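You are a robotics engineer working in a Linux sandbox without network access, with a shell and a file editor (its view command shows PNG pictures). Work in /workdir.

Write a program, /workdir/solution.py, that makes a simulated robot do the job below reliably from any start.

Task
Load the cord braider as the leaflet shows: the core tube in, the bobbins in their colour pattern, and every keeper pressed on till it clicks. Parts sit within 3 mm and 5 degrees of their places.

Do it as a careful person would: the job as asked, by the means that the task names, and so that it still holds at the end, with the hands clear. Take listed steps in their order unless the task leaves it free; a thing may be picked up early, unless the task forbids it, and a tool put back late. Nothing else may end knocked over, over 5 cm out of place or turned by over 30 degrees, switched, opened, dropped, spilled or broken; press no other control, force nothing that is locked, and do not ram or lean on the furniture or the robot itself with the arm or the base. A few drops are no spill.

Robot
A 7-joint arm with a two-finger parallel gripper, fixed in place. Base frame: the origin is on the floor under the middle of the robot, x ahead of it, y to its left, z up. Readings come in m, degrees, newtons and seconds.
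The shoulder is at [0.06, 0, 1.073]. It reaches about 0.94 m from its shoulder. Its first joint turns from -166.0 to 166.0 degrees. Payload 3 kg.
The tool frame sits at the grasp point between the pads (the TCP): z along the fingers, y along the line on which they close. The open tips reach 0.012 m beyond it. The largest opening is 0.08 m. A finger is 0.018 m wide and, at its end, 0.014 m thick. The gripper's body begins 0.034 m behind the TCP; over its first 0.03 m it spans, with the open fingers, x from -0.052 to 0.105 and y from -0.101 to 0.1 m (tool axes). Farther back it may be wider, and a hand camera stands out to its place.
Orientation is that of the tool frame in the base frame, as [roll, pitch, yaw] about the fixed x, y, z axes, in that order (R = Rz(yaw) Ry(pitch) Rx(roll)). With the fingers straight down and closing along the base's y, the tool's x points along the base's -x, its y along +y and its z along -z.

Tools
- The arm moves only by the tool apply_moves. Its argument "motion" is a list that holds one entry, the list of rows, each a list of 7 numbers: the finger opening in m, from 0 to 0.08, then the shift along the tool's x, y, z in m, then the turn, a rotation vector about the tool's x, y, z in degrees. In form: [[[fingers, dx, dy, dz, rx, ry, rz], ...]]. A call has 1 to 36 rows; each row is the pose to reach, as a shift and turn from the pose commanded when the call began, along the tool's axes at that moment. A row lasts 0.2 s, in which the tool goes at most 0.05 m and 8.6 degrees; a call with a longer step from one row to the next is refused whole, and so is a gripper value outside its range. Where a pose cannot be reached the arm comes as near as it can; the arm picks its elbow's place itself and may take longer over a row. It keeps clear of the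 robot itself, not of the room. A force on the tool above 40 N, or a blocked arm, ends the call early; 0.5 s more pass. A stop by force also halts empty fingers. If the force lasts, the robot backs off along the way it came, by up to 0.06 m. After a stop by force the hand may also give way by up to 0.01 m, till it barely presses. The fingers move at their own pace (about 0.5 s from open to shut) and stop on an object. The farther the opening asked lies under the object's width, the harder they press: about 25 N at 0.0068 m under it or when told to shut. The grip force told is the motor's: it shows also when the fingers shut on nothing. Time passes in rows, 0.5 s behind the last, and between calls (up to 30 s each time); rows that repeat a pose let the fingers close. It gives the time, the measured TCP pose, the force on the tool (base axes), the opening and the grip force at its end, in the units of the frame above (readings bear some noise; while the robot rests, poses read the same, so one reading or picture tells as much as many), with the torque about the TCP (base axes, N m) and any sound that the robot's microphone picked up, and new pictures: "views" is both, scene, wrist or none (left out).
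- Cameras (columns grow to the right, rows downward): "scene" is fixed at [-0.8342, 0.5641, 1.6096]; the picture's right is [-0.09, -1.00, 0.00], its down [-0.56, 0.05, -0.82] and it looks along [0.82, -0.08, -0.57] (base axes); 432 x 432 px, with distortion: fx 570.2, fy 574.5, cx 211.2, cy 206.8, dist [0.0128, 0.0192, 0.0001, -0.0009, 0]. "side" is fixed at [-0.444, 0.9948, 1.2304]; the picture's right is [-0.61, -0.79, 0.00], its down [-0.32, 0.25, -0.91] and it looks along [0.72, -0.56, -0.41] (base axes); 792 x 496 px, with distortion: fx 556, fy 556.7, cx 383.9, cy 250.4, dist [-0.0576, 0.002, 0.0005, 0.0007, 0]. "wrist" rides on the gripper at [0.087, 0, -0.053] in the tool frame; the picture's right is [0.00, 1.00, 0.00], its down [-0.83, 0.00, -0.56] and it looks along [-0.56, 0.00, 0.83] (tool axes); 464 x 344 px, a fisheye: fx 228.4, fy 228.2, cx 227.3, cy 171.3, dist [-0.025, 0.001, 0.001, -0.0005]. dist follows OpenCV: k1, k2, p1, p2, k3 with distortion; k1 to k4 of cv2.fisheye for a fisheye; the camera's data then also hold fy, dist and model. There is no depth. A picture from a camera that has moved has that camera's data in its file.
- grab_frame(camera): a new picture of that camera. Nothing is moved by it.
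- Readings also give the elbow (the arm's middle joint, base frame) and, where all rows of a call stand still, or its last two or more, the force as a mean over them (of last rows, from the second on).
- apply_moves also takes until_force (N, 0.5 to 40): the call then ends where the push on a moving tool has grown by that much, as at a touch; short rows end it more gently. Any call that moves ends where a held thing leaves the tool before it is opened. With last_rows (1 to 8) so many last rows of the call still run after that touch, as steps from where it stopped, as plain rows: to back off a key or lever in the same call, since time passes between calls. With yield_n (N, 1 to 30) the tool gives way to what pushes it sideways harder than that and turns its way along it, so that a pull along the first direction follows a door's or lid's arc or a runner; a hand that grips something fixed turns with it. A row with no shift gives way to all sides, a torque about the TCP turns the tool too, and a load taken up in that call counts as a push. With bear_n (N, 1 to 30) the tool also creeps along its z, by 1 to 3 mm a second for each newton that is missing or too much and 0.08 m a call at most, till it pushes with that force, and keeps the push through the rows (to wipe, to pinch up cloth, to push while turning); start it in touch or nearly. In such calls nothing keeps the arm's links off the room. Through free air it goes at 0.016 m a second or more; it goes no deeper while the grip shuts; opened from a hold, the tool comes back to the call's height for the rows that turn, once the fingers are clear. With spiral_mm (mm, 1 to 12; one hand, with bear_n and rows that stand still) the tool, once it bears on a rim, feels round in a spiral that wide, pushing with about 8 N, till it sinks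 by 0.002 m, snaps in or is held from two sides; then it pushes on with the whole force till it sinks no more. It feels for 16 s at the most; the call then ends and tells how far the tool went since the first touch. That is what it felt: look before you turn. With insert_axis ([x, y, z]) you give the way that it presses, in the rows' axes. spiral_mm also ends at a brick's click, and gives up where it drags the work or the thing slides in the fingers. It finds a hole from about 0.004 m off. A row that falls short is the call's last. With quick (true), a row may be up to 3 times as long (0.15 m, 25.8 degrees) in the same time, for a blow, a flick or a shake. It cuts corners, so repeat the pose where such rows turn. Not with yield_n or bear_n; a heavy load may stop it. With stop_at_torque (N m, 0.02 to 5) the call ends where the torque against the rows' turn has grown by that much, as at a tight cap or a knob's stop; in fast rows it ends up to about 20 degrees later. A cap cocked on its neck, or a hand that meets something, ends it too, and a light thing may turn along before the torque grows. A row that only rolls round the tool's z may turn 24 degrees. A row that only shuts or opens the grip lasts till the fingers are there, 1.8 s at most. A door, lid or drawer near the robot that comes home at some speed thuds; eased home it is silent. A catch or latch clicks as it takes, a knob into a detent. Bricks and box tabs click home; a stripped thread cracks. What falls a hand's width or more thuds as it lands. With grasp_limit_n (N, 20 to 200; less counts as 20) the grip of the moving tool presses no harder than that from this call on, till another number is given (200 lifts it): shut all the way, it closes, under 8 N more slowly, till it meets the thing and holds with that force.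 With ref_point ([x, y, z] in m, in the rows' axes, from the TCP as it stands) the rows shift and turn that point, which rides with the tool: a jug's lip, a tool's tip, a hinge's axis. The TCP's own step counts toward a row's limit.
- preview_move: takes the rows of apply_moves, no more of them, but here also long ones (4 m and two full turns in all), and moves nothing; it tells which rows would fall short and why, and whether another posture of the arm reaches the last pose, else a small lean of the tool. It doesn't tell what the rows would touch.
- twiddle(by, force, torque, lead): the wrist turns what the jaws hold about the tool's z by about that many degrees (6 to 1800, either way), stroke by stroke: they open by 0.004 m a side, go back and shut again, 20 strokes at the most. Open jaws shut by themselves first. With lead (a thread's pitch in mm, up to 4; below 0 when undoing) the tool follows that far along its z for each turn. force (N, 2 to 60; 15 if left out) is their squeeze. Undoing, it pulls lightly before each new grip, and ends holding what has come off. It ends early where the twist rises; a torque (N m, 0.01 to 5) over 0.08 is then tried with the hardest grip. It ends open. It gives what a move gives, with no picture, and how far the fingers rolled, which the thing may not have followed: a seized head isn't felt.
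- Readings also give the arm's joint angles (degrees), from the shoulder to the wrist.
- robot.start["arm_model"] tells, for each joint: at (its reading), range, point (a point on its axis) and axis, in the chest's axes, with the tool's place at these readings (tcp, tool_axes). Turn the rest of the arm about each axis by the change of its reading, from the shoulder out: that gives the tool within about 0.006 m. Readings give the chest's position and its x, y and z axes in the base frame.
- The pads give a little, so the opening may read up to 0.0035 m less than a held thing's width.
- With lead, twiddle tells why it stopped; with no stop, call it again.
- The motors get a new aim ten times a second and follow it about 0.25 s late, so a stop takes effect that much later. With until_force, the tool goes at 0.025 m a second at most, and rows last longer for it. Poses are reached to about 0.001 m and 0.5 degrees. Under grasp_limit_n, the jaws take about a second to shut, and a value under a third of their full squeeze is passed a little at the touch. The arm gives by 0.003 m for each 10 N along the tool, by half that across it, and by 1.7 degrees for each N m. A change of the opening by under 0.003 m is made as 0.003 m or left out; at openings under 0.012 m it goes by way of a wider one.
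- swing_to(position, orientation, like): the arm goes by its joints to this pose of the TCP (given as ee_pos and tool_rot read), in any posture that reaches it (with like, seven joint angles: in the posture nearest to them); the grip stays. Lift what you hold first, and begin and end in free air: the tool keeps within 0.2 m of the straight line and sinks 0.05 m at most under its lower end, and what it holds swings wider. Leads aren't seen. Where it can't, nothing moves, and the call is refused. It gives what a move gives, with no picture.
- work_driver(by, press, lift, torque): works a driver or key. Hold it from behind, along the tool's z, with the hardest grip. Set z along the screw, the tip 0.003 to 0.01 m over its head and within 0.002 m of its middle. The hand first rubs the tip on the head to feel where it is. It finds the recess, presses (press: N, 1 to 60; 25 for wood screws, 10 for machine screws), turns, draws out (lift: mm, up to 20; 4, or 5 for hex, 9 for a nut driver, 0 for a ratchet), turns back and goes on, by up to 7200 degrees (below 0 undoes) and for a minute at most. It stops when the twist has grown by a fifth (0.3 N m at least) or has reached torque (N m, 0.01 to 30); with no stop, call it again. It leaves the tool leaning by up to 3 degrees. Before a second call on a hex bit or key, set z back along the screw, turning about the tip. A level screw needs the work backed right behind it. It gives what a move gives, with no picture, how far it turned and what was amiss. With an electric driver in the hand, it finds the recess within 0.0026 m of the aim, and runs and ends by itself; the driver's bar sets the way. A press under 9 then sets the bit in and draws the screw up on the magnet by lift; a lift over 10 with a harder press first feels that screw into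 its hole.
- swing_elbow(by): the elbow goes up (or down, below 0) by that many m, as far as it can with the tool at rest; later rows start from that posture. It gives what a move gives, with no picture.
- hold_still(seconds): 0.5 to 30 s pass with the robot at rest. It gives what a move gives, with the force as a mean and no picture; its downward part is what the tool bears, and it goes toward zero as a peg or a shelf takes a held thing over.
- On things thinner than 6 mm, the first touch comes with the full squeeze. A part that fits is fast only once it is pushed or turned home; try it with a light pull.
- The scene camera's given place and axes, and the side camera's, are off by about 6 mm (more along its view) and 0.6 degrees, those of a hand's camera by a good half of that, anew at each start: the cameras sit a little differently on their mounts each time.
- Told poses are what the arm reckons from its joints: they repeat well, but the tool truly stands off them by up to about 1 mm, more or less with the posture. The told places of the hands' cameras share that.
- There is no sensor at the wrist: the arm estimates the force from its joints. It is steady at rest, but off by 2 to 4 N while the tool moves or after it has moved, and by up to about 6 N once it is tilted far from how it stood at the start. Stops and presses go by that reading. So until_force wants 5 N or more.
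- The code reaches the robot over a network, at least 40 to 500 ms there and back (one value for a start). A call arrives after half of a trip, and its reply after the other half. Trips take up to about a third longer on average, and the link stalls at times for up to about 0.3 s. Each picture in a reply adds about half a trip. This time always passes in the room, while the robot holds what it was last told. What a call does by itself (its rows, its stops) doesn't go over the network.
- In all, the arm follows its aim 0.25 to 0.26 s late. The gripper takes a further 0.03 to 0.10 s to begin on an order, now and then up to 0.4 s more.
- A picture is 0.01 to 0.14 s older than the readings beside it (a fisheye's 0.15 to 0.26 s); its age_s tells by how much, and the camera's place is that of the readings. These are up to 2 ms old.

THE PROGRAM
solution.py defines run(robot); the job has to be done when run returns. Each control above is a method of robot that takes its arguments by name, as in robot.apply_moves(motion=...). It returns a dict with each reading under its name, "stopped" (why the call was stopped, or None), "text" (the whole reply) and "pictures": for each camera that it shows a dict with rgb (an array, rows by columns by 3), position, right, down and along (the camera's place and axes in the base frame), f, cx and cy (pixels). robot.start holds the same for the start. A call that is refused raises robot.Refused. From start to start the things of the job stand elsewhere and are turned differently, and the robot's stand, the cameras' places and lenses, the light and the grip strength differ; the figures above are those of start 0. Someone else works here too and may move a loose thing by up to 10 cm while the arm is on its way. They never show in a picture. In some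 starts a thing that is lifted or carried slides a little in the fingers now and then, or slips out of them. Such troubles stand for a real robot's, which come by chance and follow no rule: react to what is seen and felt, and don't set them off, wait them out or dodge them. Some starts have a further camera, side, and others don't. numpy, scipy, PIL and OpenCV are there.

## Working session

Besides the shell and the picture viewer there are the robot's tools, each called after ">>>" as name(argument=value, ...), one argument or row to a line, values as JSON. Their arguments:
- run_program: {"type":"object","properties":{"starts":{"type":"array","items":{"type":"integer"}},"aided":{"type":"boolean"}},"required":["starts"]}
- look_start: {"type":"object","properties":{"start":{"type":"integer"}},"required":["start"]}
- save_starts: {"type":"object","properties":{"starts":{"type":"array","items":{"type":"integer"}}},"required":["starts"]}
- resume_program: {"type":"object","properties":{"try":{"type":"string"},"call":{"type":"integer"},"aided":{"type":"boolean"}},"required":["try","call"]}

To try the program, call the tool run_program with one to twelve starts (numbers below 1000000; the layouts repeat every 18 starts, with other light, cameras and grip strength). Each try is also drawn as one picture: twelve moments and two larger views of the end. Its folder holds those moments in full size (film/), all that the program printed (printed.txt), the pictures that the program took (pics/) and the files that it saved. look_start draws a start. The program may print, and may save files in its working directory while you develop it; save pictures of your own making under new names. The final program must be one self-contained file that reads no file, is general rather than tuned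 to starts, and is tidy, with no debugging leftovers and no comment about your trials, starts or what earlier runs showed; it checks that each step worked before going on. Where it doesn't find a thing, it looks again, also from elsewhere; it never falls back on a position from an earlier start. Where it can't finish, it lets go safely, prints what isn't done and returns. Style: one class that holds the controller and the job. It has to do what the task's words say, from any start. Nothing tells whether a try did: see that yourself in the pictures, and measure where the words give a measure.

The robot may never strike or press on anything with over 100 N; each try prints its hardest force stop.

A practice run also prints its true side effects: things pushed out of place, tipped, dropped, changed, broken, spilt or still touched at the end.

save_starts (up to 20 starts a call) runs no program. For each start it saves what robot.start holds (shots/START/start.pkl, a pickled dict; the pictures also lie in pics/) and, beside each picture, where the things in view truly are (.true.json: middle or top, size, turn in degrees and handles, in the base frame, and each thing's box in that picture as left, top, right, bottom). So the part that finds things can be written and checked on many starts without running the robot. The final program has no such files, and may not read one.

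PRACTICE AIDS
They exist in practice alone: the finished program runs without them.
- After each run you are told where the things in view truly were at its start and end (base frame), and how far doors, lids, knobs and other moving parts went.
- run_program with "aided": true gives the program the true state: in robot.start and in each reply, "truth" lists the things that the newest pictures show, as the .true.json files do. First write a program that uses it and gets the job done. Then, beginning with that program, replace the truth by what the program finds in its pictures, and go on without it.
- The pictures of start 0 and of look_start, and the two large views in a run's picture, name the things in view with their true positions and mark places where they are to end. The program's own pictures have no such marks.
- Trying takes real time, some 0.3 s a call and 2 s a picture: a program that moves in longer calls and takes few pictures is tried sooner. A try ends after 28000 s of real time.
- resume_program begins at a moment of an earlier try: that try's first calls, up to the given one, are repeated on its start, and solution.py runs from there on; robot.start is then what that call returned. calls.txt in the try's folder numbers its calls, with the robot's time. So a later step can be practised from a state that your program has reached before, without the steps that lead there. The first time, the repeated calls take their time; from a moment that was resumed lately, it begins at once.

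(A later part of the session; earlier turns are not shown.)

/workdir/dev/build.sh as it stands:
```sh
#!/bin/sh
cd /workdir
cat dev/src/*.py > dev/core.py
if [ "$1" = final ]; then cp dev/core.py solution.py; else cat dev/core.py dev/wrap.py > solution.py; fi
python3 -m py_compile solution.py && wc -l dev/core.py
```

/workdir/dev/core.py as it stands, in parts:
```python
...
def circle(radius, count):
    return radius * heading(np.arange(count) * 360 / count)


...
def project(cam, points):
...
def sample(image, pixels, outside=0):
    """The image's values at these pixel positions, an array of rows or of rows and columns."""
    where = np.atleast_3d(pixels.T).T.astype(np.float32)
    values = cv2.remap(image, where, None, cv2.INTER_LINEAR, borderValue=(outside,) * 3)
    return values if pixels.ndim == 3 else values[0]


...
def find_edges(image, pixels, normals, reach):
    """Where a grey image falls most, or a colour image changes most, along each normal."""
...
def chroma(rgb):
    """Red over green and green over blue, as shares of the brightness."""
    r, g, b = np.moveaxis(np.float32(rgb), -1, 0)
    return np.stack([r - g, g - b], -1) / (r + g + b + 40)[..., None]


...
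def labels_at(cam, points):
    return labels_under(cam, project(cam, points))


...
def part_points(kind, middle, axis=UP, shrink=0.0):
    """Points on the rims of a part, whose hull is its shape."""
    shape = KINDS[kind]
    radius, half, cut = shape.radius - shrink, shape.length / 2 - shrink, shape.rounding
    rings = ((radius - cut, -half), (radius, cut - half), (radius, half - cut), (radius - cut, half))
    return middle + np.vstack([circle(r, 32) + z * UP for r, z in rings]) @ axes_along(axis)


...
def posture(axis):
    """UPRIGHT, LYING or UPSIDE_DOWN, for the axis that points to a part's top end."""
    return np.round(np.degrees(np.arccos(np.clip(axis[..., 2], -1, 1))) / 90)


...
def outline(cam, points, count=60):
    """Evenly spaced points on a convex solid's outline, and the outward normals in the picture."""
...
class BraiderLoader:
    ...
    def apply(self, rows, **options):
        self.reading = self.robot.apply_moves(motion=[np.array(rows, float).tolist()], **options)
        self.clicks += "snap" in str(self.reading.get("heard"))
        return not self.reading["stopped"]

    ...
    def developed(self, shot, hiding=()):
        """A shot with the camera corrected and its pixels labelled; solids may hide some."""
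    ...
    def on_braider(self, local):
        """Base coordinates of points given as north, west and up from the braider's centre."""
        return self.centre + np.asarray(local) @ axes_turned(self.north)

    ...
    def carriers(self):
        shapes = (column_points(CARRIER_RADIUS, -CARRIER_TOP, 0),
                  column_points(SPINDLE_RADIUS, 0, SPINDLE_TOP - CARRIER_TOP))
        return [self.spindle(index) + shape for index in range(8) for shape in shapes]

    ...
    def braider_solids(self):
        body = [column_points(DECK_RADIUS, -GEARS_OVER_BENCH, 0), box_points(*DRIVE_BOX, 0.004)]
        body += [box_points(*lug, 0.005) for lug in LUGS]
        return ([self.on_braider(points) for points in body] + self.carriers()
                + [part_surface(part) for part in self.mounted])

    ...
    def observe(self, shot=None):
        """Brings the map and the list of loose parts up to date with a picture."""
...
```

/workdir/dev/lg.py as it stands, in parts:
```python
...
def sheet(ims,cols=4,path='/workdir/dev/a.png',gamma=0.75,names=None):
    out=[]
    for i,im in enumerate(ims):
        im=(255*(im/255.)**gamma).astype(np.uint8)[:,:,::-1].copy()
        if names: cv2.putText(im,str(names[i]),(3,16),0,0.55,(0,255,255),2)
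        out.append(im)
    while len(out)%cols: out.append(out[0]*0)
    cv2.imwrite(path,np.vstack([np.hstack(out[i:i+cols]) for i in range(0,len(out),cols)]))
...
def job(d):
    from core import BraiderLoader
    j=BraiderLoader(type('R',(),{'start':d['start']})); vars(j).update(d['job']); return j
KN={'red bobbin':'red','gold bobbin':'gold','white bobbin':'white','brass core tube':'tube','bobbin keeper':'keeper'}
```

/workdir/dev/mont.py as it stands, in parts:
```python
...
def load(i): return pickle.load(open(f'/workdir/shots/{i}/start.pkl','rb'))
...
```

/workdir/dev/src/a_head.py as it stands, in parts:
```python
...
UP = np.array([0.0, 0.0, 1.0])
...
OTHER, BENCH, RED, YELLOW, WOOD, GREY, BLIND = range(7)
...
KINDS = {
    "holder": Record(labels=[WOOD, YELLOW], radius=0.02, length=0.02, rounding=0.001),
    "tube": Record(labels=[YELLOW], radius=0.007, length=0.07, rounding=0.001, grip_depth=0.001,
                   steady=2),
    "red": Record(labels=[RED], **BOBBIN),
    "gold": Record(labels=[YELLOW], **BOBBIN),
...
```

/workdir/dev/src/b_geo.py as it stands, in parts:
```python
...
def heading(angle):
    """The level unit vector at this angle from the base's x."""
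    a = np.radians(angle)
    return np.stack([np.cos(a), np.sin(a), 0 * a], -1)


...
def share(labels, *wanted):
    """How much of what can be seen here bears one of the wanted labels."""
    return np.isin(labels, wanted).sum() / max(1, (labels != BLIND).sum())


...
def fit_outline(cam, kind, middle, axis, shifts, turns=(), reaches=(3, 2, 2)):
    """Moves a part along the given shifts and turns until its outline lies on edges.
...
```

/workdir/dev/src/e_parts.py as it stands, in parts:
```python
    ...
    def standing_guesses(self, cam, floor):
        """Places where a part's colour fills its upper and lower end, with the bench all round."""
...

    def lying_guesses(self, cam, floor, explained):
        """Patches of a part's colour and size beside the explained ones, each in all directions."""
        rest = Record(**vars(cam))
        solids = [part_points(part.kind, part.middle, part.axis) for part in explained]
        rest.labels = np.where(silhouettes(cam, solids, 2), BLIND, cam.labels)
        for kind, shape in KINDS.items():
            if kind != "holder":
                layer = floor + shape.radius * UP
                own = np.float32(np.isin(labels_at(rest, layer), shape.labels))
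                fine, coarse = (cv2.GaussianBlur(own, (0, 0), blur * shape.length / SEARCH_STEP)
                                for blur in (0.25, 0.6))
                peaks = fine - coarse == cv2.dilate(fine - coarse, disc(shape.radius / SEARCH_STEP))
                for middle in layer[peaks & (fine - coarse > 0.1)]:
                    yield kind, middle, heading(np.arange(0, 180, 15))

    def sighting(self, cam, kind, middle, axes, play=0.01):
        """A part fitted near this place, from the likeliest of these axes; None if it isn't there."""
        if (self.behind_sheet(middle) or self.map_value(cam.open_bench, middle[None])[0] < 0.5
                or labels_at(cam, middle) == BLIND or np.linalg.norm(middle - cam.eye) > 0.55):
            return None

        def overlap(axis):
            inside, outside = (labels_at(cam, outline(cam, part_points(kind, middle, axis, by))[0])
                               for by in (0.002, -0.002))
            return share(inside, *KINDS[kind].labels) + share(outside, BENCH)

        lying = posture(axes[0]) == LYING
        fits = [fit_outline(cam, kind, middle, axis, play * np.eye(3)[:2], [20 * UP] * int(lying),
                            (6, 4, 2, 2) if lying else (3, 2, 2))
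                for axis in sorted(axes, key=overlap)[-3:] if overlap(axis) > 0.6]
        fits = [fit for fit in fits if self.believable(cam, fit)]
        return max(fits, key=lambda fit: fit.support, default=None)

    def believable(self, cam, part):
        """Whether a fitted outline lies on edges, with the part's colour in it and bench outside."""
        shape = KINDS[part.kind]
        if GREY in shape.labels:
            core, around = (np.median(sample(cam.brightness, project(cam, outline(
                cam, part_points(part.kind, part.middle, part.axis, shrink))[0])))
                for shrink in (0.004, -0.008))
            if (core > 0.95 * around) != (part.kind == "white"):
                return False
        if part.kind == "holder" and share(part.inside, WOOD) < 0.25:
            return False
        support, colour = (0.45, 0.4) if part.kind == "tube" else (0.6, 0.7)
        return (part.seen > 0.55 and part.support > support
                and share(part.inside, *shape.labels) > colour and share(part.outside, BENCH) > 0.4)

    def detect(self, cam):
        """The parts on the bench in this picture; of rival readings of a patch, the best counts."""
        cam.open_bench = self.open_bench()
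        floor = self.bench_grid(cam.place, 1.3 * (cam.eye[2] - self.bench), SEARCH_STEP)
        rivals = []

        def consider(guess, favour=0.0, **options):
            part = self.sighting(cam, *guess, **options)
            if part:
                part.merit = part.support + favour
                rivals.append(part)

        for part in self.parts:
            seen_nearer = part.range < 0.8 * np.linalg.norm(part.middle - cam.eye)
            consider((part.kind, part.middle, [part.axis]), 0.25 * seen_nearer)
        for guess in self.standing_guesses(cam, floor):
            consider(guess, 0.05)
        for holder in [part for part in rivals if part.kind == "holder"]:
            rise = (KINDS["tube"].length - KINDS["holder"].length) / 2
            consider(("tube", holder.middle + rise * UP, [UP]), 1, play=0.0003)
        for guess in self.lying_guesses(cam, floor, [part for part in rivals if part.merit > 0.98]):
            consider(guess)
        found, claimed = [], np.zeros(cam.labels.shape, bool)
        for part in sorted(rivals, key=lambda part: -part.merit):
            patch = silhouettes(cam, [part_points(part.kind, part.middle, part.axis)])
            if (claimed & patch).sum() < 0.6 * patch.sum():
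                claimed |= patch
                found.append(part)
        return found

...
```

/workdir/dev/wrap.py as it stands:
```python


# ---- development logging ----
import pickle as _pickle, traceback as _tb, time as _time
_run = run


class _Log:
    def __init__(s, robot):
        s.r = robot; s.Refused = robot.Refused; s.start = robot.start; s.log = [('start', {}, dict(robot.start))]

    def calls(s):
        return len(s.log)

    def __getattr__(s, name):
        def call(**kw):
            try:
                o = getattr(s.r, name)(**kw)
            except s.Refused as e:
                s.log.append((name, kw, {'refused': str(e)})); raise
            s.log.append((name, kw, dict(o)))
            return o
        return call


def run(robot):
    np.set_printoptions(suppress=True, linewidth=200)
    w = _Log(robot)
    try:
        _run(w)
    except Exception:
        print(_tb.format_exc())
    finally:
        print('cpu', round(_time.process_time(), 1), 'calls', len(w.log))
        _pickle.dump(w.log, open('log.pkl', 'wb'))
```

```bash
cd /workdir/dev; cat > tdet.py <<'E'
from lg import *
import core as C, sys, time, collections
from multiprocessing import Pool
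D=pickle.load(open(sys.argv[1] if len(sys.argv)>1 else 'data13.pkl','rb'))
def test(d):
    x=D[d]; j=job(x); j.floor_seen=j.floor_seen.copy(); out=[]; st=collections.Counter(); holes=[]; seated={}
    t0=time.process_time()
    for s in x['shots']:
        for t in s.truth:
            c=np.array(t['centre']); k=KN[t['name']]
            if np.linalg.norm((c-j.centre)[:2])<0.115 and c[2]<{'keeper':0.861,'tube':0.797}.get(k,0.825) and c[2]>0.78: seated[(k,*np.round(c[:2],2))]=C.Record(kind=k,middle=c,axis=C.UP)
        j.mounted=list(seated.values())
        if s.gripping: continue
        found=[]; det=j.detect
        j.detect=lambda cam:(found.extend(det(cam)),found)[1]
        cam=j.observe(s); del j.detect
        T=[t for t in s.truth if t['centre'][2]<0.78]
        for p in found:
            if p.kind=='holder': continue
            m=[t for t in T if KN[t['name']]==p.kind and np.linalg.norm((t['centre']-p.middle)[:2])<0.015]
            po=int(C.posture(p.axis))
            if not m:
                if p.kind=='keeper' and po==0 and p.support>0.8: st['unlisted']+=1
                else: out.append(f'{s.i} false {p.kind} po{po} {np.round(p.middle,3)} r{p.range:.2f} s{p.support:.2f}')
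                continue
            t=m[0]; t['hit']=s.i; tp=round(t['tilt']/90); err=np.linalg.norm((t['centre']-p.middle)[:2])
            if p.kind!='keeper' and tp==2: tp=0
            if p.kind!='keeper' and po==2: po=0
            if hasattr(p,'hole'): holes.append((tp,po,round(float(p.hole),2)))
            if tp!=po: out.append(f'{s.i} posture {p.kind} {po} true {tp} r{p.range:.2f} s{p.support:.2f}')
            elif tp==1: out.append(f'{s.i}   ok lying {p.kind} err {err*1e3:.1f} yaw {np.degrees(np.arctan2(p.axis[1],p.axis[0])):.0f} ({t["yaw"]}) r{p.range:.2f} s{p.support:.2f} {getattr(p,"hole","")}')
            else: st['ok']+=1
        for t in T:
            c=np.array(t['centre']); r=np.linalg.norm(c-cam.eye)
            if t.get('hit')!=s.i and (r<0.2 or t['tilt']>45 and r<0.45) and (C.labels_at(cam,C.part_points(KN[t['name']],c))!=C.BLIND).mean()>0.95: out.append(f'{s.i} missed {t["name"]} tilt {t["tilt"]} r{r:.2f}')
    h=[v for tp,po,v in holes if tp==0]
    return d,dict(st),round((time.process_time()-t0)/len(x['shots']),2),(min(h) if h else None),out
if __name__=='__main__':
    for d,st,t,h,out in Pool(2).map(test,list(D)):
        print(d,st,'s/pic',t,'min closed',h)
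        for o in out: print('    ',o)
E
OMP_NUM_THREADS=1 OPENBLAS_NUM_THREADS=1 python3 tdet.py > det.txt; grep -c . det.txt; grep -v "ok lying" det.txt | head -120
```

```text
295
013_start12 {'ok': 216, 'unlisted': 7} s/pic 0.39 min closed 0.78
     2 posture keeper 1 true 0 r0.53 s1.00
     4 posture keeper 1 true 0 r0.52 s1.00
     4 false tube po0 [0.391 0.687 0.775] r0.29 s0.69
     8 posture keeper 1 true 0 r0.51 s0.95
     10 false red po1 [0.079 0.754 0.758] r0.50 s0.81
     10 posture gold 1 true 0 r0.46 s0.77
     16 false white po1 [0.281 0.748 0.758] r0.46 s0.72
     24 false keeper po1 [0.76  0.236 0.75 ] r0.54 s1.00
     50 posture keeper 1 true 0 r0.52 s1.00
     57 posture keeper 1 true 0 r0.51 s1.00
     57 false tube po1 [-0.167  0.994  0.747] r0.54 s0.58
     64 missed brass core tube tilt 0 r0.17
     82 false tube po0 [0.374 0.702 0.775] r0.33 s0.46
     107 false tube po1 [0.057 0.665 0.747] r0.42 s0.57
013_start13 {'ok': 225, 'unlisted': 22} s/pic 0.34 min closed 0.85
     2 posture keeper 1 true 0 r0.55 s1.00
     2 false tube po0 [0.135 0.795 0.775] r0.54 s0.63
     2 false tube po0 [0.154 0.802 0.775] r0.54 s0.60
     4 posture keeper 1 true 0 r0.44 s1.00
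     4 posture keeper 1 true 0 r0.51 s1.00
     6 posture keeper 1 true 0 r0.39 s1.00
     6 false white po1 [0.546 0.582 0.758] r0.44 s0.65
     8 posture keeper 1 true 0 r0.42 s1.00
     8 posture keeper 1 true 0 r0.48 s1.00
     10 posture keeper 1 true 0 r0.40 s1.00
     10 posture keeper 1 true 0 r0.48 s1.00
     10 posture keeper 1 true 0 r0.44 s0.98
     20 posture keeper 1 true 0 r0.42 s1.00
     20 posture keeper 1 true 0 r0.37 s0.93
     22 posture keeper 1 true 0 r0.43 s1.00
     22 posture keeper 1 true 0 r0.40 s0.96
     24 posture keeper 1 true 0 r0.48 s1.00
     24 posture keeper 1 true 0 r0.42 s0.94
     65 posture keeper 1 true 0 r0.41 s0.75
     65 false keeper po1 [-0.056  0.953  0.75 ] r0.44 s0.62
     65 false tube po1 [-0.269  0.957  0.747] r0.51 s0.48
     72 missed brass core tube tilt 0 r0.16
     209 posture keeper 1 true 0 r0.41 s1.00
     209 posture keeper 1 true 0 r0.39 s0.98
     228 missed red bobbin tilt 90 r0.27
     228 missed bobbin keeper tilt 0 r0.19
     246 posture keeper 1 true 0 r0.45 s1.00
     246 posture keeper 1 true 0 r0.38 s1.00
     246 posture keeper 1 true 0 r0.40 s1.00
     277 false tube po1 [-0.273  0.958  0.747] r0.55 s0.58
     277 missed red bobbin tilt 90 r0.24
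     359 posture keeper 1 true 0 r0.26 s1.00
     359 posture keeper 1 true 0 r0.27 s0.98
013_start14 {'ok': 212, 'unlisted': 20} s/pic 0.36 min closed 0.83
     2 posture keeper 1 true 0 r0.52 s1.00
     6 posture keeper 1 true 0 r0.43 s1.00
     6 posture keeper 1 true 0 r0.30 s0.92
     8 false keeper po1 [ 0.384 -0.402  0.75 ] r0.44 s1.00
     8 posture keeper 1 true 0 r0.44 s0.95
     8 false tube po0 [ 0.687 -0.241  0.774] r0.44 s0.47
     12 false keeper po1 [ 0.385 -0.404  0.75 ] r0.27 s0.95
     22 posture keeper 1 true 0 r0.53 s1.00
     24 posture keeper 1 true 0 r0.50 s1.00
     24 false keeper po1 [ 0.385 -0.404  0.75 ] r0.36 s1.00
     46 posture keeper 1 true 0 r0.47 s0.97
     50 posture keeper 1 true 0 r0.48 s1.00
     62 false tube po1 [0.959 0.345 0.746] r0.52 s0.48
     87 false tube po0 [ 0.687 -0.206  0.774] r0.34 s0.65
     180 missed gold bobbin tilt 90 r0.19
     198 false white po1 [ 0.57  -0.501  0.757] r0.40 s0.64
     246 false tube po1 [ 0.692 -0.204  0.746] r0.44 s0.55
     253 false tube po1 [0.963 0.347 0.746] r0.42 s0.52
013_start15 {'ok': 116, 'unlisted': 9} s/pic 0.77 min closed 0.87
     2 posture keeper 1 true 0 r0.49 s1.00
     2 posture keeper 1 true 0 r0.53 s1.00
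     2 posture keeper 1 true 0 r0.51 s0.98
     4 posture keeper 1 true 0 r0.46 s1.00
     4 posture keeper 1 true 0 r0.48 s1.00
     4 posture keeper 1 true 0 r0.47 s0.98
     4 posture keeper 1 true 0 r0.39 s0.96
     6 false keeper po1 [0.396 0.154 0.751] r0.35 s1.00
     8 posture keeper 1 true 0 r0.46 s1.00
     10 posture keeper 1 true 0 r0.45 s1.00
     10 posture keeper 1 true 0 r0.42 s1.00
     10 posture keeper 1 true 0 r0.40 s0.98
     12 posture keeper 1 true 0 r0.38 s1.00
     20 false keeper po1 [0.398 0.155 0.751] r0.33 s1.00
     20 posture keeper 1 true 0 r0.37 s0.98
     22 posture keeper 1 true 0 r0.45 s1.00
     22 false keeper po1 [0.397 0.154 0.751] r0.39 s1.00
     22 posture keeper 1 true 0 r0.43 s0.97
     22 false tube po0 [0.71  0.121 0.775] r0.49 s0.62
     24 posture keeper 1 true 0 r0.45 s1.00
     63 posture keeper 1 true 0 r0.53 s1.00
     63 false tube po1 [-0.204  0.819  0.747] r0.52 s0.62
     68 missed brass core tube tilt 0 r0.16
013_start16 {'ok': 267, 'unlisted': 9} s/pic 0.36 min closed 0.88
     4 posture keeper 1 true 0 r0.50 s1.00
     4 false tube po0 [0.727 0.367 0.774] r0.31 s0.48
     6 posture keeper 1 true 0 r0.46 s1.00
     8 posture keeper 1 true 0 r0.48 s1.00
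     10 posture keeper 1 true 0 r0.50 s1.00
     10 false tube po0 [0.714 0.377 0.774] r0.32 s0.60
     24 false tube po1 [0.525 0.419 0.746] r0.34 s0.65
     24 false white po1 [ 0.911 -0.013  0.757] r0.50 s0.64
     52 posture keeper 1 true 0 r0.48 s0.95
     63 posture keeper 1 true 0 r0.52 s0.98
     70 missed brass core tube tilt 0 r0.16
     102 posture keeper 1 true 0 r0.24 s0.71
     193 posture red 1 true 0 r0.33 s0.75
     323 posture keeper 1 true 0 r0.44 s1.00
     323 posture red 1 true 0 r0.40 s0.86
     348 posture keeper 1 true 0 r0.41 s0.85
013_start17 {'ok': 236, 'unlisted': 12} s/pic 0.32 min closed 0.84
     2 posture keeper 1 true 0 r0.52 s1.00
     4 posture keeper 1 true 0 r0.46 s1.00
     4 posture keeper 1 true 0 r0.45 s1.00
     6 posture keeper 1 true 0 r0.53 s1.00
     8 posture keeper 1 true 0 r0.45 s1.00
     8 posture keeper 1 true 0 r0.47 s0.98
     10 posture keeper 1 true 0 r0.46 s0.98
     22 false keeper po1 [0.335 0.099 0.75 ] r0.41 s1.00
     24 posture keeper 1 true 0 r0.52 s1.00
     48 posture keeper 1 true 0 r0.50 s1.00
```

```bash
cd /workdir/dev; python3 - <<'E'
p='src/e_parts.py'; s=open(p).read()
s=s.replace('''                for middle in layer[peaks & (fine - coarse > 0.1)]:
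                    yield kind, middle, heading(np.arange(0, 180, 15))
''','''                for middle in layer[peaks & (fine - coarse > 0.1)]:
                    sight = cam.eye - middle
                    yield kind, middle + sight / sight[2] * (shape.length / 2 - shape.radius), [UP]
                    if np.linalg.norm(sight) < 0.3 + 8 * shape.radius:
                        yield kind, middle, heading(np.arange(0, 180, 15))
''')
s=s.replace("def lying_guesses(self, cam, floor, explained):\n        \"\"\"Patches of a part's colour and size beside the explained ones, each in all directions.\"\"\"","def patch_guesses(self, cam, floor, explained):\n        \"\"\"Patches of a part's colour and size that are not yet explained, standing or lying.\"\"\"")
s=s.replace("self.lying_guesses(","self.patch_guesses(")
s=s.replace('''        support, colour = (0.45, 0.4) if part.kind == "tube" else (0.6, 0.7)
        return (part.seen > 0.55 and part.support > support
                and share(part.inside, *shape.labels) > colour and share(part.outside, BENCH) > 0.4)
''','''        colour, bench = (0.5, 0.75) if part.kind == "tube" else (0.7, 0.4)
        return (part.seen > 0.55 and part.support > 0.6 and share(part.inside, *shape.labels) > colour
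                and share(part.outside, BENCH) > bench)
''')
a=s.index('        def consider('); b=s.index('        found, claimed')
s=s[:a]+'''        def consider(guess, favour=0.0):
            part = self.sighting(cam, *guess)
            if part:
                part.merit = part.support + favour + 0.2 * part.range * (part.axis[2] != 0)
                rivals.append(part)

        for part in self.parts:
            seen_nearer = part.range < 0.8 * np.linalg.norm(part.middle - cam.eye)
            consider((part.kind, part.middle, [part.axis]), 0.25 * seen_nearer)
        for guess in self.standing_guesses(cam, floor):
            consider(guess)
        for holder in [part for part in rivals if part.kind == "holder"]:
            rise = (KINDS["tube"].length - KINDS["holder"].length) / 2
            tube = fit_outline(cam, "tube", holder.middle + rise * UP, UP, 0.0003 * np.eye(3)[:2])
            if tube.seen > 0.55 and tube.support > 0.35 and share(tube.inside, YELLOW) > 0.4:
                rivals.append(Record(**vars(tube), merit=holder.merit + 1))
        for guess in self.patch_guesses(cam, floor, [part for part in rivals if part.merit > 0.98]):
            consider(guess)
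'''+s[b:]
s=s.replace("def sighting(self, cam, kind, middle, axes, play=0.01):","def sighting(self, cam, kind, middle, axes):").replace("play * np.eye(3)[:2], [20","0.01 * np.eye(3)[:2], [20")
s=s.replace("0.2 * part.range * (part.axis[2] != 0)","0.3 * part.range * abs(part.axis[2])")
open(p,'w').write(s)
E
./build.sh; export OMP_NUM_THREADS=1 OPENBLAS_NUM_THREADS=1; python3 tdet.py > det.txt; grep -c . det.txt; grep -v "ok lying" det.txt | head -120
```

```text
1242 dev/core.py
101
013_start12 {'ok': 219, 'unlisted': 7} s/pic 0.36 min closed 0.78
     10 false red po0 [0.085 0.749 0.766] r0.48 s0.88
     64 missed brass core tube tilt 0 r0.17
013_start13 {'ok': 237, 'unlisted': 22} s/pic 0.37 min closed 0.85
     6 false white po1 [0.546 0.582 0.758] r0.44 s0.65
     20 posture keeper 1 true 0 r0.37 s0.93
     22 posture keeper 1 true 0 r0.43 s1.00
     72 missed brass core tube tilt 0 r0.16
     228 missed red bobbin tilt 90 r0.27
     228 missed bobbin keeper tilt 0 r0.19
     246 posture keeper 1 true 0 r0.38 s1.00
     277 missed red bobbin tilt 90 r0.24
013_start14 {'ok': 217, 'unlisted': 20} s/pic 0.35 min closed 0.83
     6 posture keeper 1 true 0 r0.30 s0.92
     12 false keeper po1 [ 0.385 -0.404  0.75 ] r0.27 s0.95
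     24 false keeper po1 [ 0.385 -0.404  0.75 ] r0.36 s1.00
     69 missed brass core tube tilt 0 r0.16
     180 missed gold bobbin tilt 90 r0.19
     198 false white po1 [ 0.57  -0.501  0.757] r0.40 s0.64
013_start15 {'ok': 129, 'unlisted': 12} s/pic 0.59 min closed 0.87
     22 false tube po0 [0.71  0.121 0.775] r0.49 s0.62
     68 missed brass core tube tilt 0 r0.16
013_start16 {'ok': 273, 'unlisted': 9} s/pic 0.4 min closed 0.88
     24 false tube po1 [0.525 0.419 0.746] r0.34 s0.65
     70 missed brass core tube tilt 0 r0.16
     102 posture keeper 1 true 0 r0.24 s0.71
     193 posture red 1 true 0 r0.33 s0.75
     323 posture keeper 1 true 0 r0.44 s1.00
     323 posture red 1 true 0 r0.40 s0.86
013_start17 {'ok': 243, 'unlisted': 12} s/pic 0.36 min closed 0.84
     276 false keeper po1 [0.593 0.815 0.75 ] r0.27 s0.69
013_start18 {'ok': 196, 'unlisted': 21} s/pic 0.32 min closed 0.84
     147 missed white bobbin tilt 0 r0.16
     320 posture keeper 1 true 0 r0.19 s0.82
     399 posture keeper 1 true 0 r0.35 s1.00
013_start19 {'ok': 225, 'unlisted': 16} s/pic 0.32 min closed 0.84
013_start21 {'ok': 256, 'unlisted': 17} s/pic 0.3 min closed 0.88
     16 posture red 1 true 0 r0.44 s0.82
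013_start22 {'ok': 228, 'unlisted': 21} s/pic 0.37 min closed 0.86
     4 posture keeper 1 true 0 r0.35 s0.86
     86 posture red 1 true 0 r0.39 s0.61
013_start23 {'ok': 239, 'unlisted': 20} s/pic 0.34 min closed 0.8
     64 posture red 1 true 0 r0.44 s0.88
     219 posture keeper 1 true 0 r0.28 s0.91
013_start24 {'ok': 168, 'unlisted': 15} s/pic 0.52 min closed 0.87
     107 posture keeper 1 true 0 r0.29 s0.86
     136 posture keeper 1 true 0 r0.24 s0.76
012_start2 {'ok': 252, 'unlisted': 29} s/pic 0.45 min closed 0.9
     10 false tube po0 [0.254 0.737 0.775] r0.34 s0.67
     14 posture keeper 1 true 0 r0.37 s0.79
     275 missed red bobbin tilt 90 r0.33
     347 missed red bobbin tilt 90 r0.35
```

```bash
cd /workdir/dev; cat > tcrop.py <<'E'
from lg import *
import core as C, sys
def crops(D,cases,size=90,z=3):
    ims=[];names=[]
    pal=np.array([[0,0,0],[0,120,90],[255,0,0],[255,255,0],[160,100,40],[200,200,200],[60,0,90]],np.uint8)
    for d,i,what in cases:
        x=D[d]; j=job(x); s=[s for s in x['shots'] if s.i==i][0]; cam=j.developed(s,j.braider_solids())
        if isinstance(what,str):
            T=[t for t in s.truth if KN[t['name']]==what.rstrip('*') and t['centre'][2]<0.78 and (t['tilt']>45 or '*' not in what)]
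            c=np.array(min(T,key=lambda t:np.linalg.norm(t['centre']-cam.eye))['centre'])
        else: c=np.array(what)
        u,v=C.project(cam,c)
        for im,it in ((cam.rgb,cv2.INTER_CUBIC),(pal[cam.labels],cv2.INTER_NEAREST)):
            ims.append(cv2.resize(cv2.getRectSubPix(im,(size,size),(round(u)+.5,round(v)+.5)),None,fx=z,fy=z,interpolation=it)); names.append(f'{d[9:]}:{i}')
    sheet(ims,6,names=names)
if __name__=='__main__':
    D=pickle.load(open('data13.pkl','rb'))
    crops(D,[('013_start12',64,'tube'),('013_start13',228,'red*'),('013_start13',277,'red*'),('013_start14',180,'gold*'),('013_start18',147,'white'),('013_start18',320,'keeper'),('012_start2',275,'red*'),('012_start2',347,'red*'),('013_start17',276,(0.593,0.815,0.75)),('013_start14',198,(0.57,-0.501,0.757)),('013_start16',24,(0.525,0.419,0.746)),('013_start14',12,(0.385,-0.404,0.75))])
E
python3 tcrop.py; grep "ok lying" det.txt | awk '{$1=$1};1' | cut -c1-70 | paste - - | head -40
```

```text
270 ok lying red err 1.7 yaw 135 (47.0) r0.29 s0.68	302 ok lying red err 8.4 yaw 135 (47.0) r0.26 s0.82
604 ok lying red err 1.2 yaw 138 (47.0) r0.39 s0.75	125 ok lying gold err 1.1 yaw 48 (-43.0) r0.32 s0.87
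132 ok lying gold err 7.5 yaw 46 (-43.0) r0.30 s0.69	198 ok lying gold err 0.9 yaw 46 (-43.0) r0.31 s0.87
205 ok lying gold err 1.0 yaw 46 (-43.0) r0.20 s0.72	223 ok lying gold err 3.7 yaw 49 (-43.0) r0.38 s0.95
229 ok lying gold err 1.8 yaw 47 (-43.0) r0.14 s0.76	511 ok lying gold err 5.0 yaw 37 (-43.0) r0.43 s0.97
540 ok lying gold err 0.6 yaw 47 (-43.0) r0.43 s0.98	323 ok lying red err 0.9 yaw 114 (-155.0) r0.39 s1.00
348 ok lying red err 0.4 yaw 114 (-155.0) r0.41 s0.96	355 ok lying red err 3.0 yaw 112 (-155.0) r0.52 s0.78
562 ok lying red err 1.2 yaw 103 (14.0) r0.43 s0.98	396 ok lying keeper err 0.3 yaw 144 (-134.0) r0.30 s0.72
465 ok lying keeper err 0.7 yaw 135 (-134.0) r0.18 s0.83	475 ok lying keeper err 1.1 yaw 146 (-134.0) r0.27 s0.73
486 ok lying keeper err 1.5 yaw -44 (-134.0) r0.17 s0.75 0.46854862570	510 ok lying keeper err 0.8 yaw -13 (-102.0) r0.16 s1.00 0.19939105212
550 ok lying keeper err 0.7 yaw -13 (-102.0) r0.17 s1.00 0.40453121066	573 ok lying keeper err 0.4 yaw -69 (-158.0) r0.16 s0.98 0.54870516061
580 ok lying keeper err 0.2 yaw -67 (-158.0) r0.17 s1.00	605 ok lying keeper err 1.1 yaw -79 (-168.0) r0.16 s1.00
609 ok lying keeper err 1.2 yaw -78 (-168.0) r0.17 s1.00	631 ok lying keeper err 0.3 yaw -84 (-173.0) r0.16 s0.97
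638 ok lying keeper err 0.7 yaw -86 (-173.0) r0.17 s0.93	663 ok lying keeper err 1.2 yaw -78 (-169.0) r0.17 s1.00
668 ok lying keeper err 0.8 yaw -78 (-169.0) r0.17 s1.00	693 ok lying keeper err 1.0 yaw -83 (-174.0) r0.16 s0.98
698 ok lying keeper err 1.3 yaw -84 (-174.0) r0.17 s0.98	164 ok lying red err 0.7 yaw 39 (129.0) r0.16 s0.65
194 ok lying red err 2.3 yaw 40 (129.0) r0.29 s0.94	201 ok lying red err 0.9 yaw 39 (129.0) r0.16 s0.62
219 ok lying red err 1.2 yaw 40 (129.0) r0.31 s0.83	550 ok lying red err 1.1 yaw 40 (129.0) r0.41 s0.97
204 ok lying red err 1.0 yaw 37 (-53.0) r0.22 s0.93	228 ok lying red err 1.9 yaw 37 (-53.0) r0.30 s0.87
250 ok lying red err 0.7 yaw 40 (-53.0) r0.32 s0.63	269 ok lying red err 1.9 yaw 36 (-53.0) r0.45 s1.00
281 ok lying red err 1.0 yaw 38 (-53.0) r0.34 s0.82	287 ok lying red err 1.2 yaw 37 (-53.0) r0.33 s0.82
293 ok lying red err 0.8 yaw 38 (-53.0) r0.36 s0.77	297 ok lying red err 0.7 yaw 37 (-53.0) r0.37 s0.70
300 ok lying red err 0.6 yaw 34 (-53.0) r0.42 s0.80	341 ok lying red err 1.1 yaw 37 (-53.0) r0.32 s0.68
353 ok lying red err 0.8 yaw 37 (-53.0) r0.40 s0.98	357 ok lying red err 0.8 yaw 38 (-53.0) r0.33 s0.62
366 ok lying red err 2.7 yaw 39 (-53.0) r0.53 s0.95	
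```

View /workdir/dev/a.png

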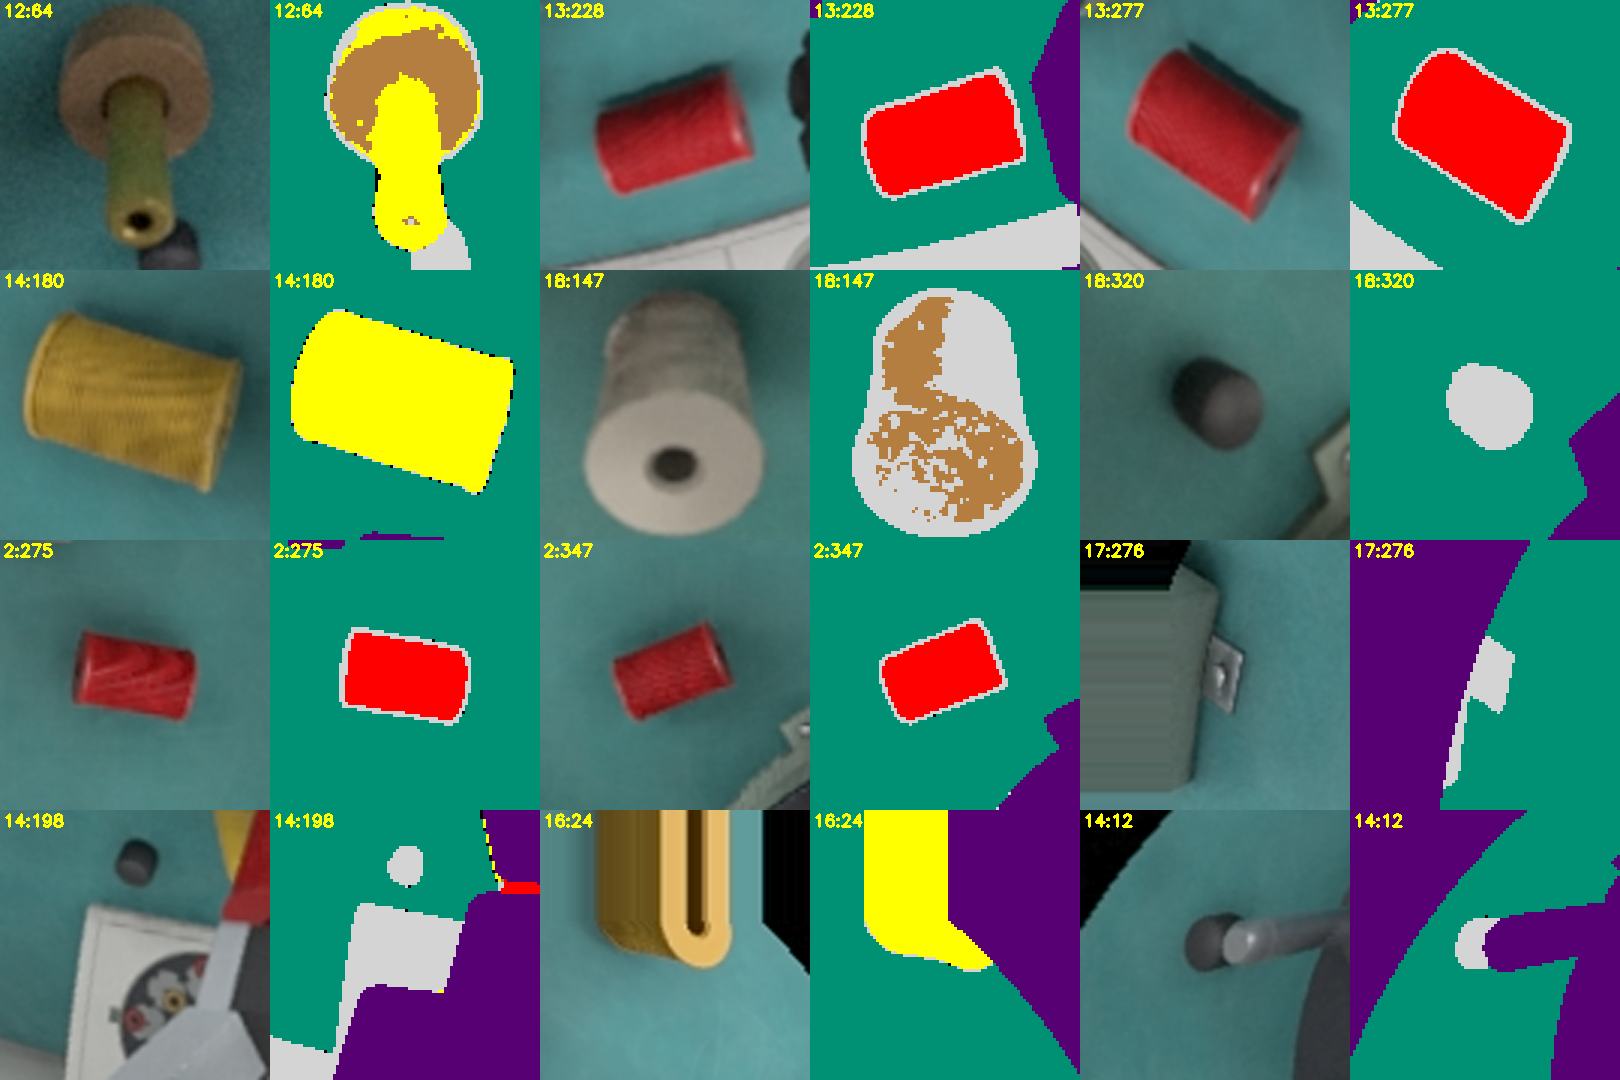

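```bash
cd /workdir/dev; cat > t12.py <<'E'
from lg import *
import core as C
D=pickle.load(open('data13.pkl','rb'))
from scipy.optimize import least_squares
def refit(cam,kind,mid,axis,lying):
    sh=C.KINDS[kind]; keep=(sh.radius,sh.length,sh.rounding); x=np.array([0,0,0,sh.radius*1e3,sh.length*1e3,sh.rounding*1e3])
    def pts(x):
        sh.radius,sh.length,sh.rounding=x[3:6]/1e3
        a=C.Rotation.from_rotvec([0,0,x[2]],degrees=True).apply(axis)
        return C.part_points(kind,mid+[x[0]/1e3,x[1]/1e3,0],a)
    for it in range(3):
        rim,n=C.outline(cam,pts(x),120); e,st=C.find_edges(cam.contrast,C.project(cam,rim),n,3); e=e[st>4]
        def res(x):
            h=cv2.convexHull(np.float32(C.project(cam,pts(x))))
            return [cv2.pointPolygonTest(h,(float(a),float(b)),True) for a,b in e]
        r=least_squares(res,x,diff_step=None,x_scale=1,loss='soft_l1',f_scale=0.3,jac=lambda x:np.stack([(np.array(res(x+d))-res(x-d))/0.2 for d in 0.1*np.eye(6)],1)); x=r.x
    sh.radius,sh.length,sh.rounding=keep
    return x.round(1),np.median(np.abs(r.fun)).round(2)
for d,i,kind in (('013_start14',180,'gold'),('013_start14',205,'gold'),('013_start14',229,'gold'),('013_start23',164,'red'),('013_start23',201,'red'),('012_start2',204,'red'),('013_start21',605,'keeper'),('013_start21',609,'keeper'),('013_start21',550,'keeper'),('013_start21',580,'keeper')):
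    x=D[d]; j=job(x); s=[s for s in x['shots'] if s.i==i][0]; cam=j.developed(s,j.braider_solids())
    t=[t for t in s.truth if KN[t['name']]==kind and t['tilt']>45][0]
    mid=np.array(t['centre']); mid[2]=j.bench+(0.0172 if kind!='keeper' else 0.0102)
    print(d,i,kind,refit(cam,kind,mid,C.heading(t['yaw']+90.),True),t['centre'][2],round(j.bench,4))
for d,x in D.items():
    j=job(x); acc={k:[] for k in ('gear','white','keeper','gold','bench')}
    for s in x['shots'][:19]:
        cam=j.developed(s,j.carriers())
        g=j.on_braider((C.GEAR_RING*C.heading(45*np.arange(8.))[:,None]+C.circle(0.014,8)).reshape(-1,3))
        ok=C.labels_at(cam,g)!=C.BLIND; v=C.sample(cam.rgb,C.project(cam,g))[ok]
        acc['gear']+=list(v[v.max(1)<245])
        for t in s.truth:
            k=KN[t['name']]
            if k in acc and np.linalg.norm(t['centre']-cam.eye)<0.4:
                p=np.array(t['centre'])+C.circle(0.004,6)
                if (C.labels_at(cam,p)!=C.BLIND).all(): acc[k]+=list(C.sample(cam.rgb,C.project(cam,p)))
    print(d[-7:],{k:np.median(C.chroma(np.array(v)),0).round(3).tolist() for k,v in acc.items() if v}.__repr__().replace('0000000','')[:0],*[f"{k} {np.median(C.chroma(np.array(v)),0)[0]:+.3f} {np.median(C.chroma(np.array(v)),0)[1]:+.3f}" for k,v in acc.items() if v],j.bench_chroma.round(3))
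E
python3 t12.py
```

```text
013_start14 180 gold (array([-1.3, -0.3, -0.4, 17.2, 49.9, -0. ]), np.float64(0.17)) 0.757 0.7394
013_start14 205 gold (array([-0.7, -0.1, -0.5, 17.1, 52.4,  0.3]), np.float64(0.14)) 0.757 0.7394
013_start14 229 gold (array([-1.1,  0.2, -0. , 17.2, 53.8, -0. ]), np.float64(0.17)) 0.757 0.7394
013_start23 164 red (array([-0.3, -0.6,  0.4, 17.2, 52.4,  0.3]), np.float64(0.18)) 0.757 0.7395
013_start23 201 red (array([ 0.1, -0.5,  0.4, 17.3, 52.5, -0. ]), np.float64(0.23)) 0.757 0.7395
012_start2 204 red (array([-0.2,  1. , -0.3, 17.2, 52.4, -0. ]), np.float64(0.15)) 0.757 0.74
013_start21 605 keeper (array([ 0.3,  1.1, -0.5, 10.4, 17.3,  1.8]), np.float64(0.06)) 0.75 0.7385
013_start21 609 keeper (array([ 0.3,  1.1, -0.2, 10.2, 17.1,  1.7]), np.float64(0.13)) 0.75 0.7385
013_start21 550 keeper (array([-0.6, -0.3, -0.6, 10.3, 17.1,  1.4]), np.float64(0.13)) 0.75 0.7385
013_start21 580 keeper (array([-0.1,  0.1, -0.2, 10.4, 17. ,  1.6]), np.float64(0.12)) 0.75 0.7385
start12  gear -0.005 -0.019 white +0.004 +0.012 keeper -0.005 -0.014 gold +0.102 +0.214 [-0.172 -0.004]
start13  gear -0.003 -0.016 white +0.009 +0.012 keeper +0.000 -0.011 gold +0.114 +0.220 [-0.169 -0.003]
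start14  gear -0.012 -0.013 white -0.004 +0.021 keeper -0.010 -0.007 gold +0.102 +0.224 [-0.176  0.003]
start15  gear +0.005 -0.015 white +0.018 +0.007 keeper +0.007 -0.011 gold +0.121 +0.204 [-0.16  -0.003]
start16  gear +0.005 -0.014 white +0.014 +0.018 keeper +0.005 -0.009 gold +0.113 +0.206 [-0.166  0.   ]
start17  gear -0.003 -0.016 white +0.009 +0.013 keeper +0.000 -0.011 gold +0.107 +0.218 [-0.171  0.   ]
start18  gear +0.005 +0.005 white +0.015 +0.031 keeper +0.006 +0.009 gold +0.122 +0.233 [-0.168  0.024]
start19  gear +0.007 -0.009 white +0.020 +0.019 keeper +0.007 -0.005 gold +0.113 +0.211 [-0.163  0.007]
start21  gear +0.003 -0.012 white +0.014 +0.012 keeper +0.005 -0.009 gold +0.123 +0.217 [-0.165  0.003]
start22  gear -0.017 -0.009 white -0.008 +0.023 keeper -0.014 +0.000 gold +0.084 +0.215 [-0.183  0.009]
start23  gear +0.002 -0.009 white +0.016 +0.019 keeper +0.006 -0.006 gold +0.120 +0.218 [-0.163  0.01 ]
start24  gear -0.022 -0.022 white -0.009 +0.005 keeper -0.021 -0.017 gold +0.080 +0.205 [-0.183 -0.007]
_start2  gear -0.008 -0.004 white +0.001 +0.027 keeper -0.005 +0.000 gold +0.106 +0.225 [-0.176  0.013]
```

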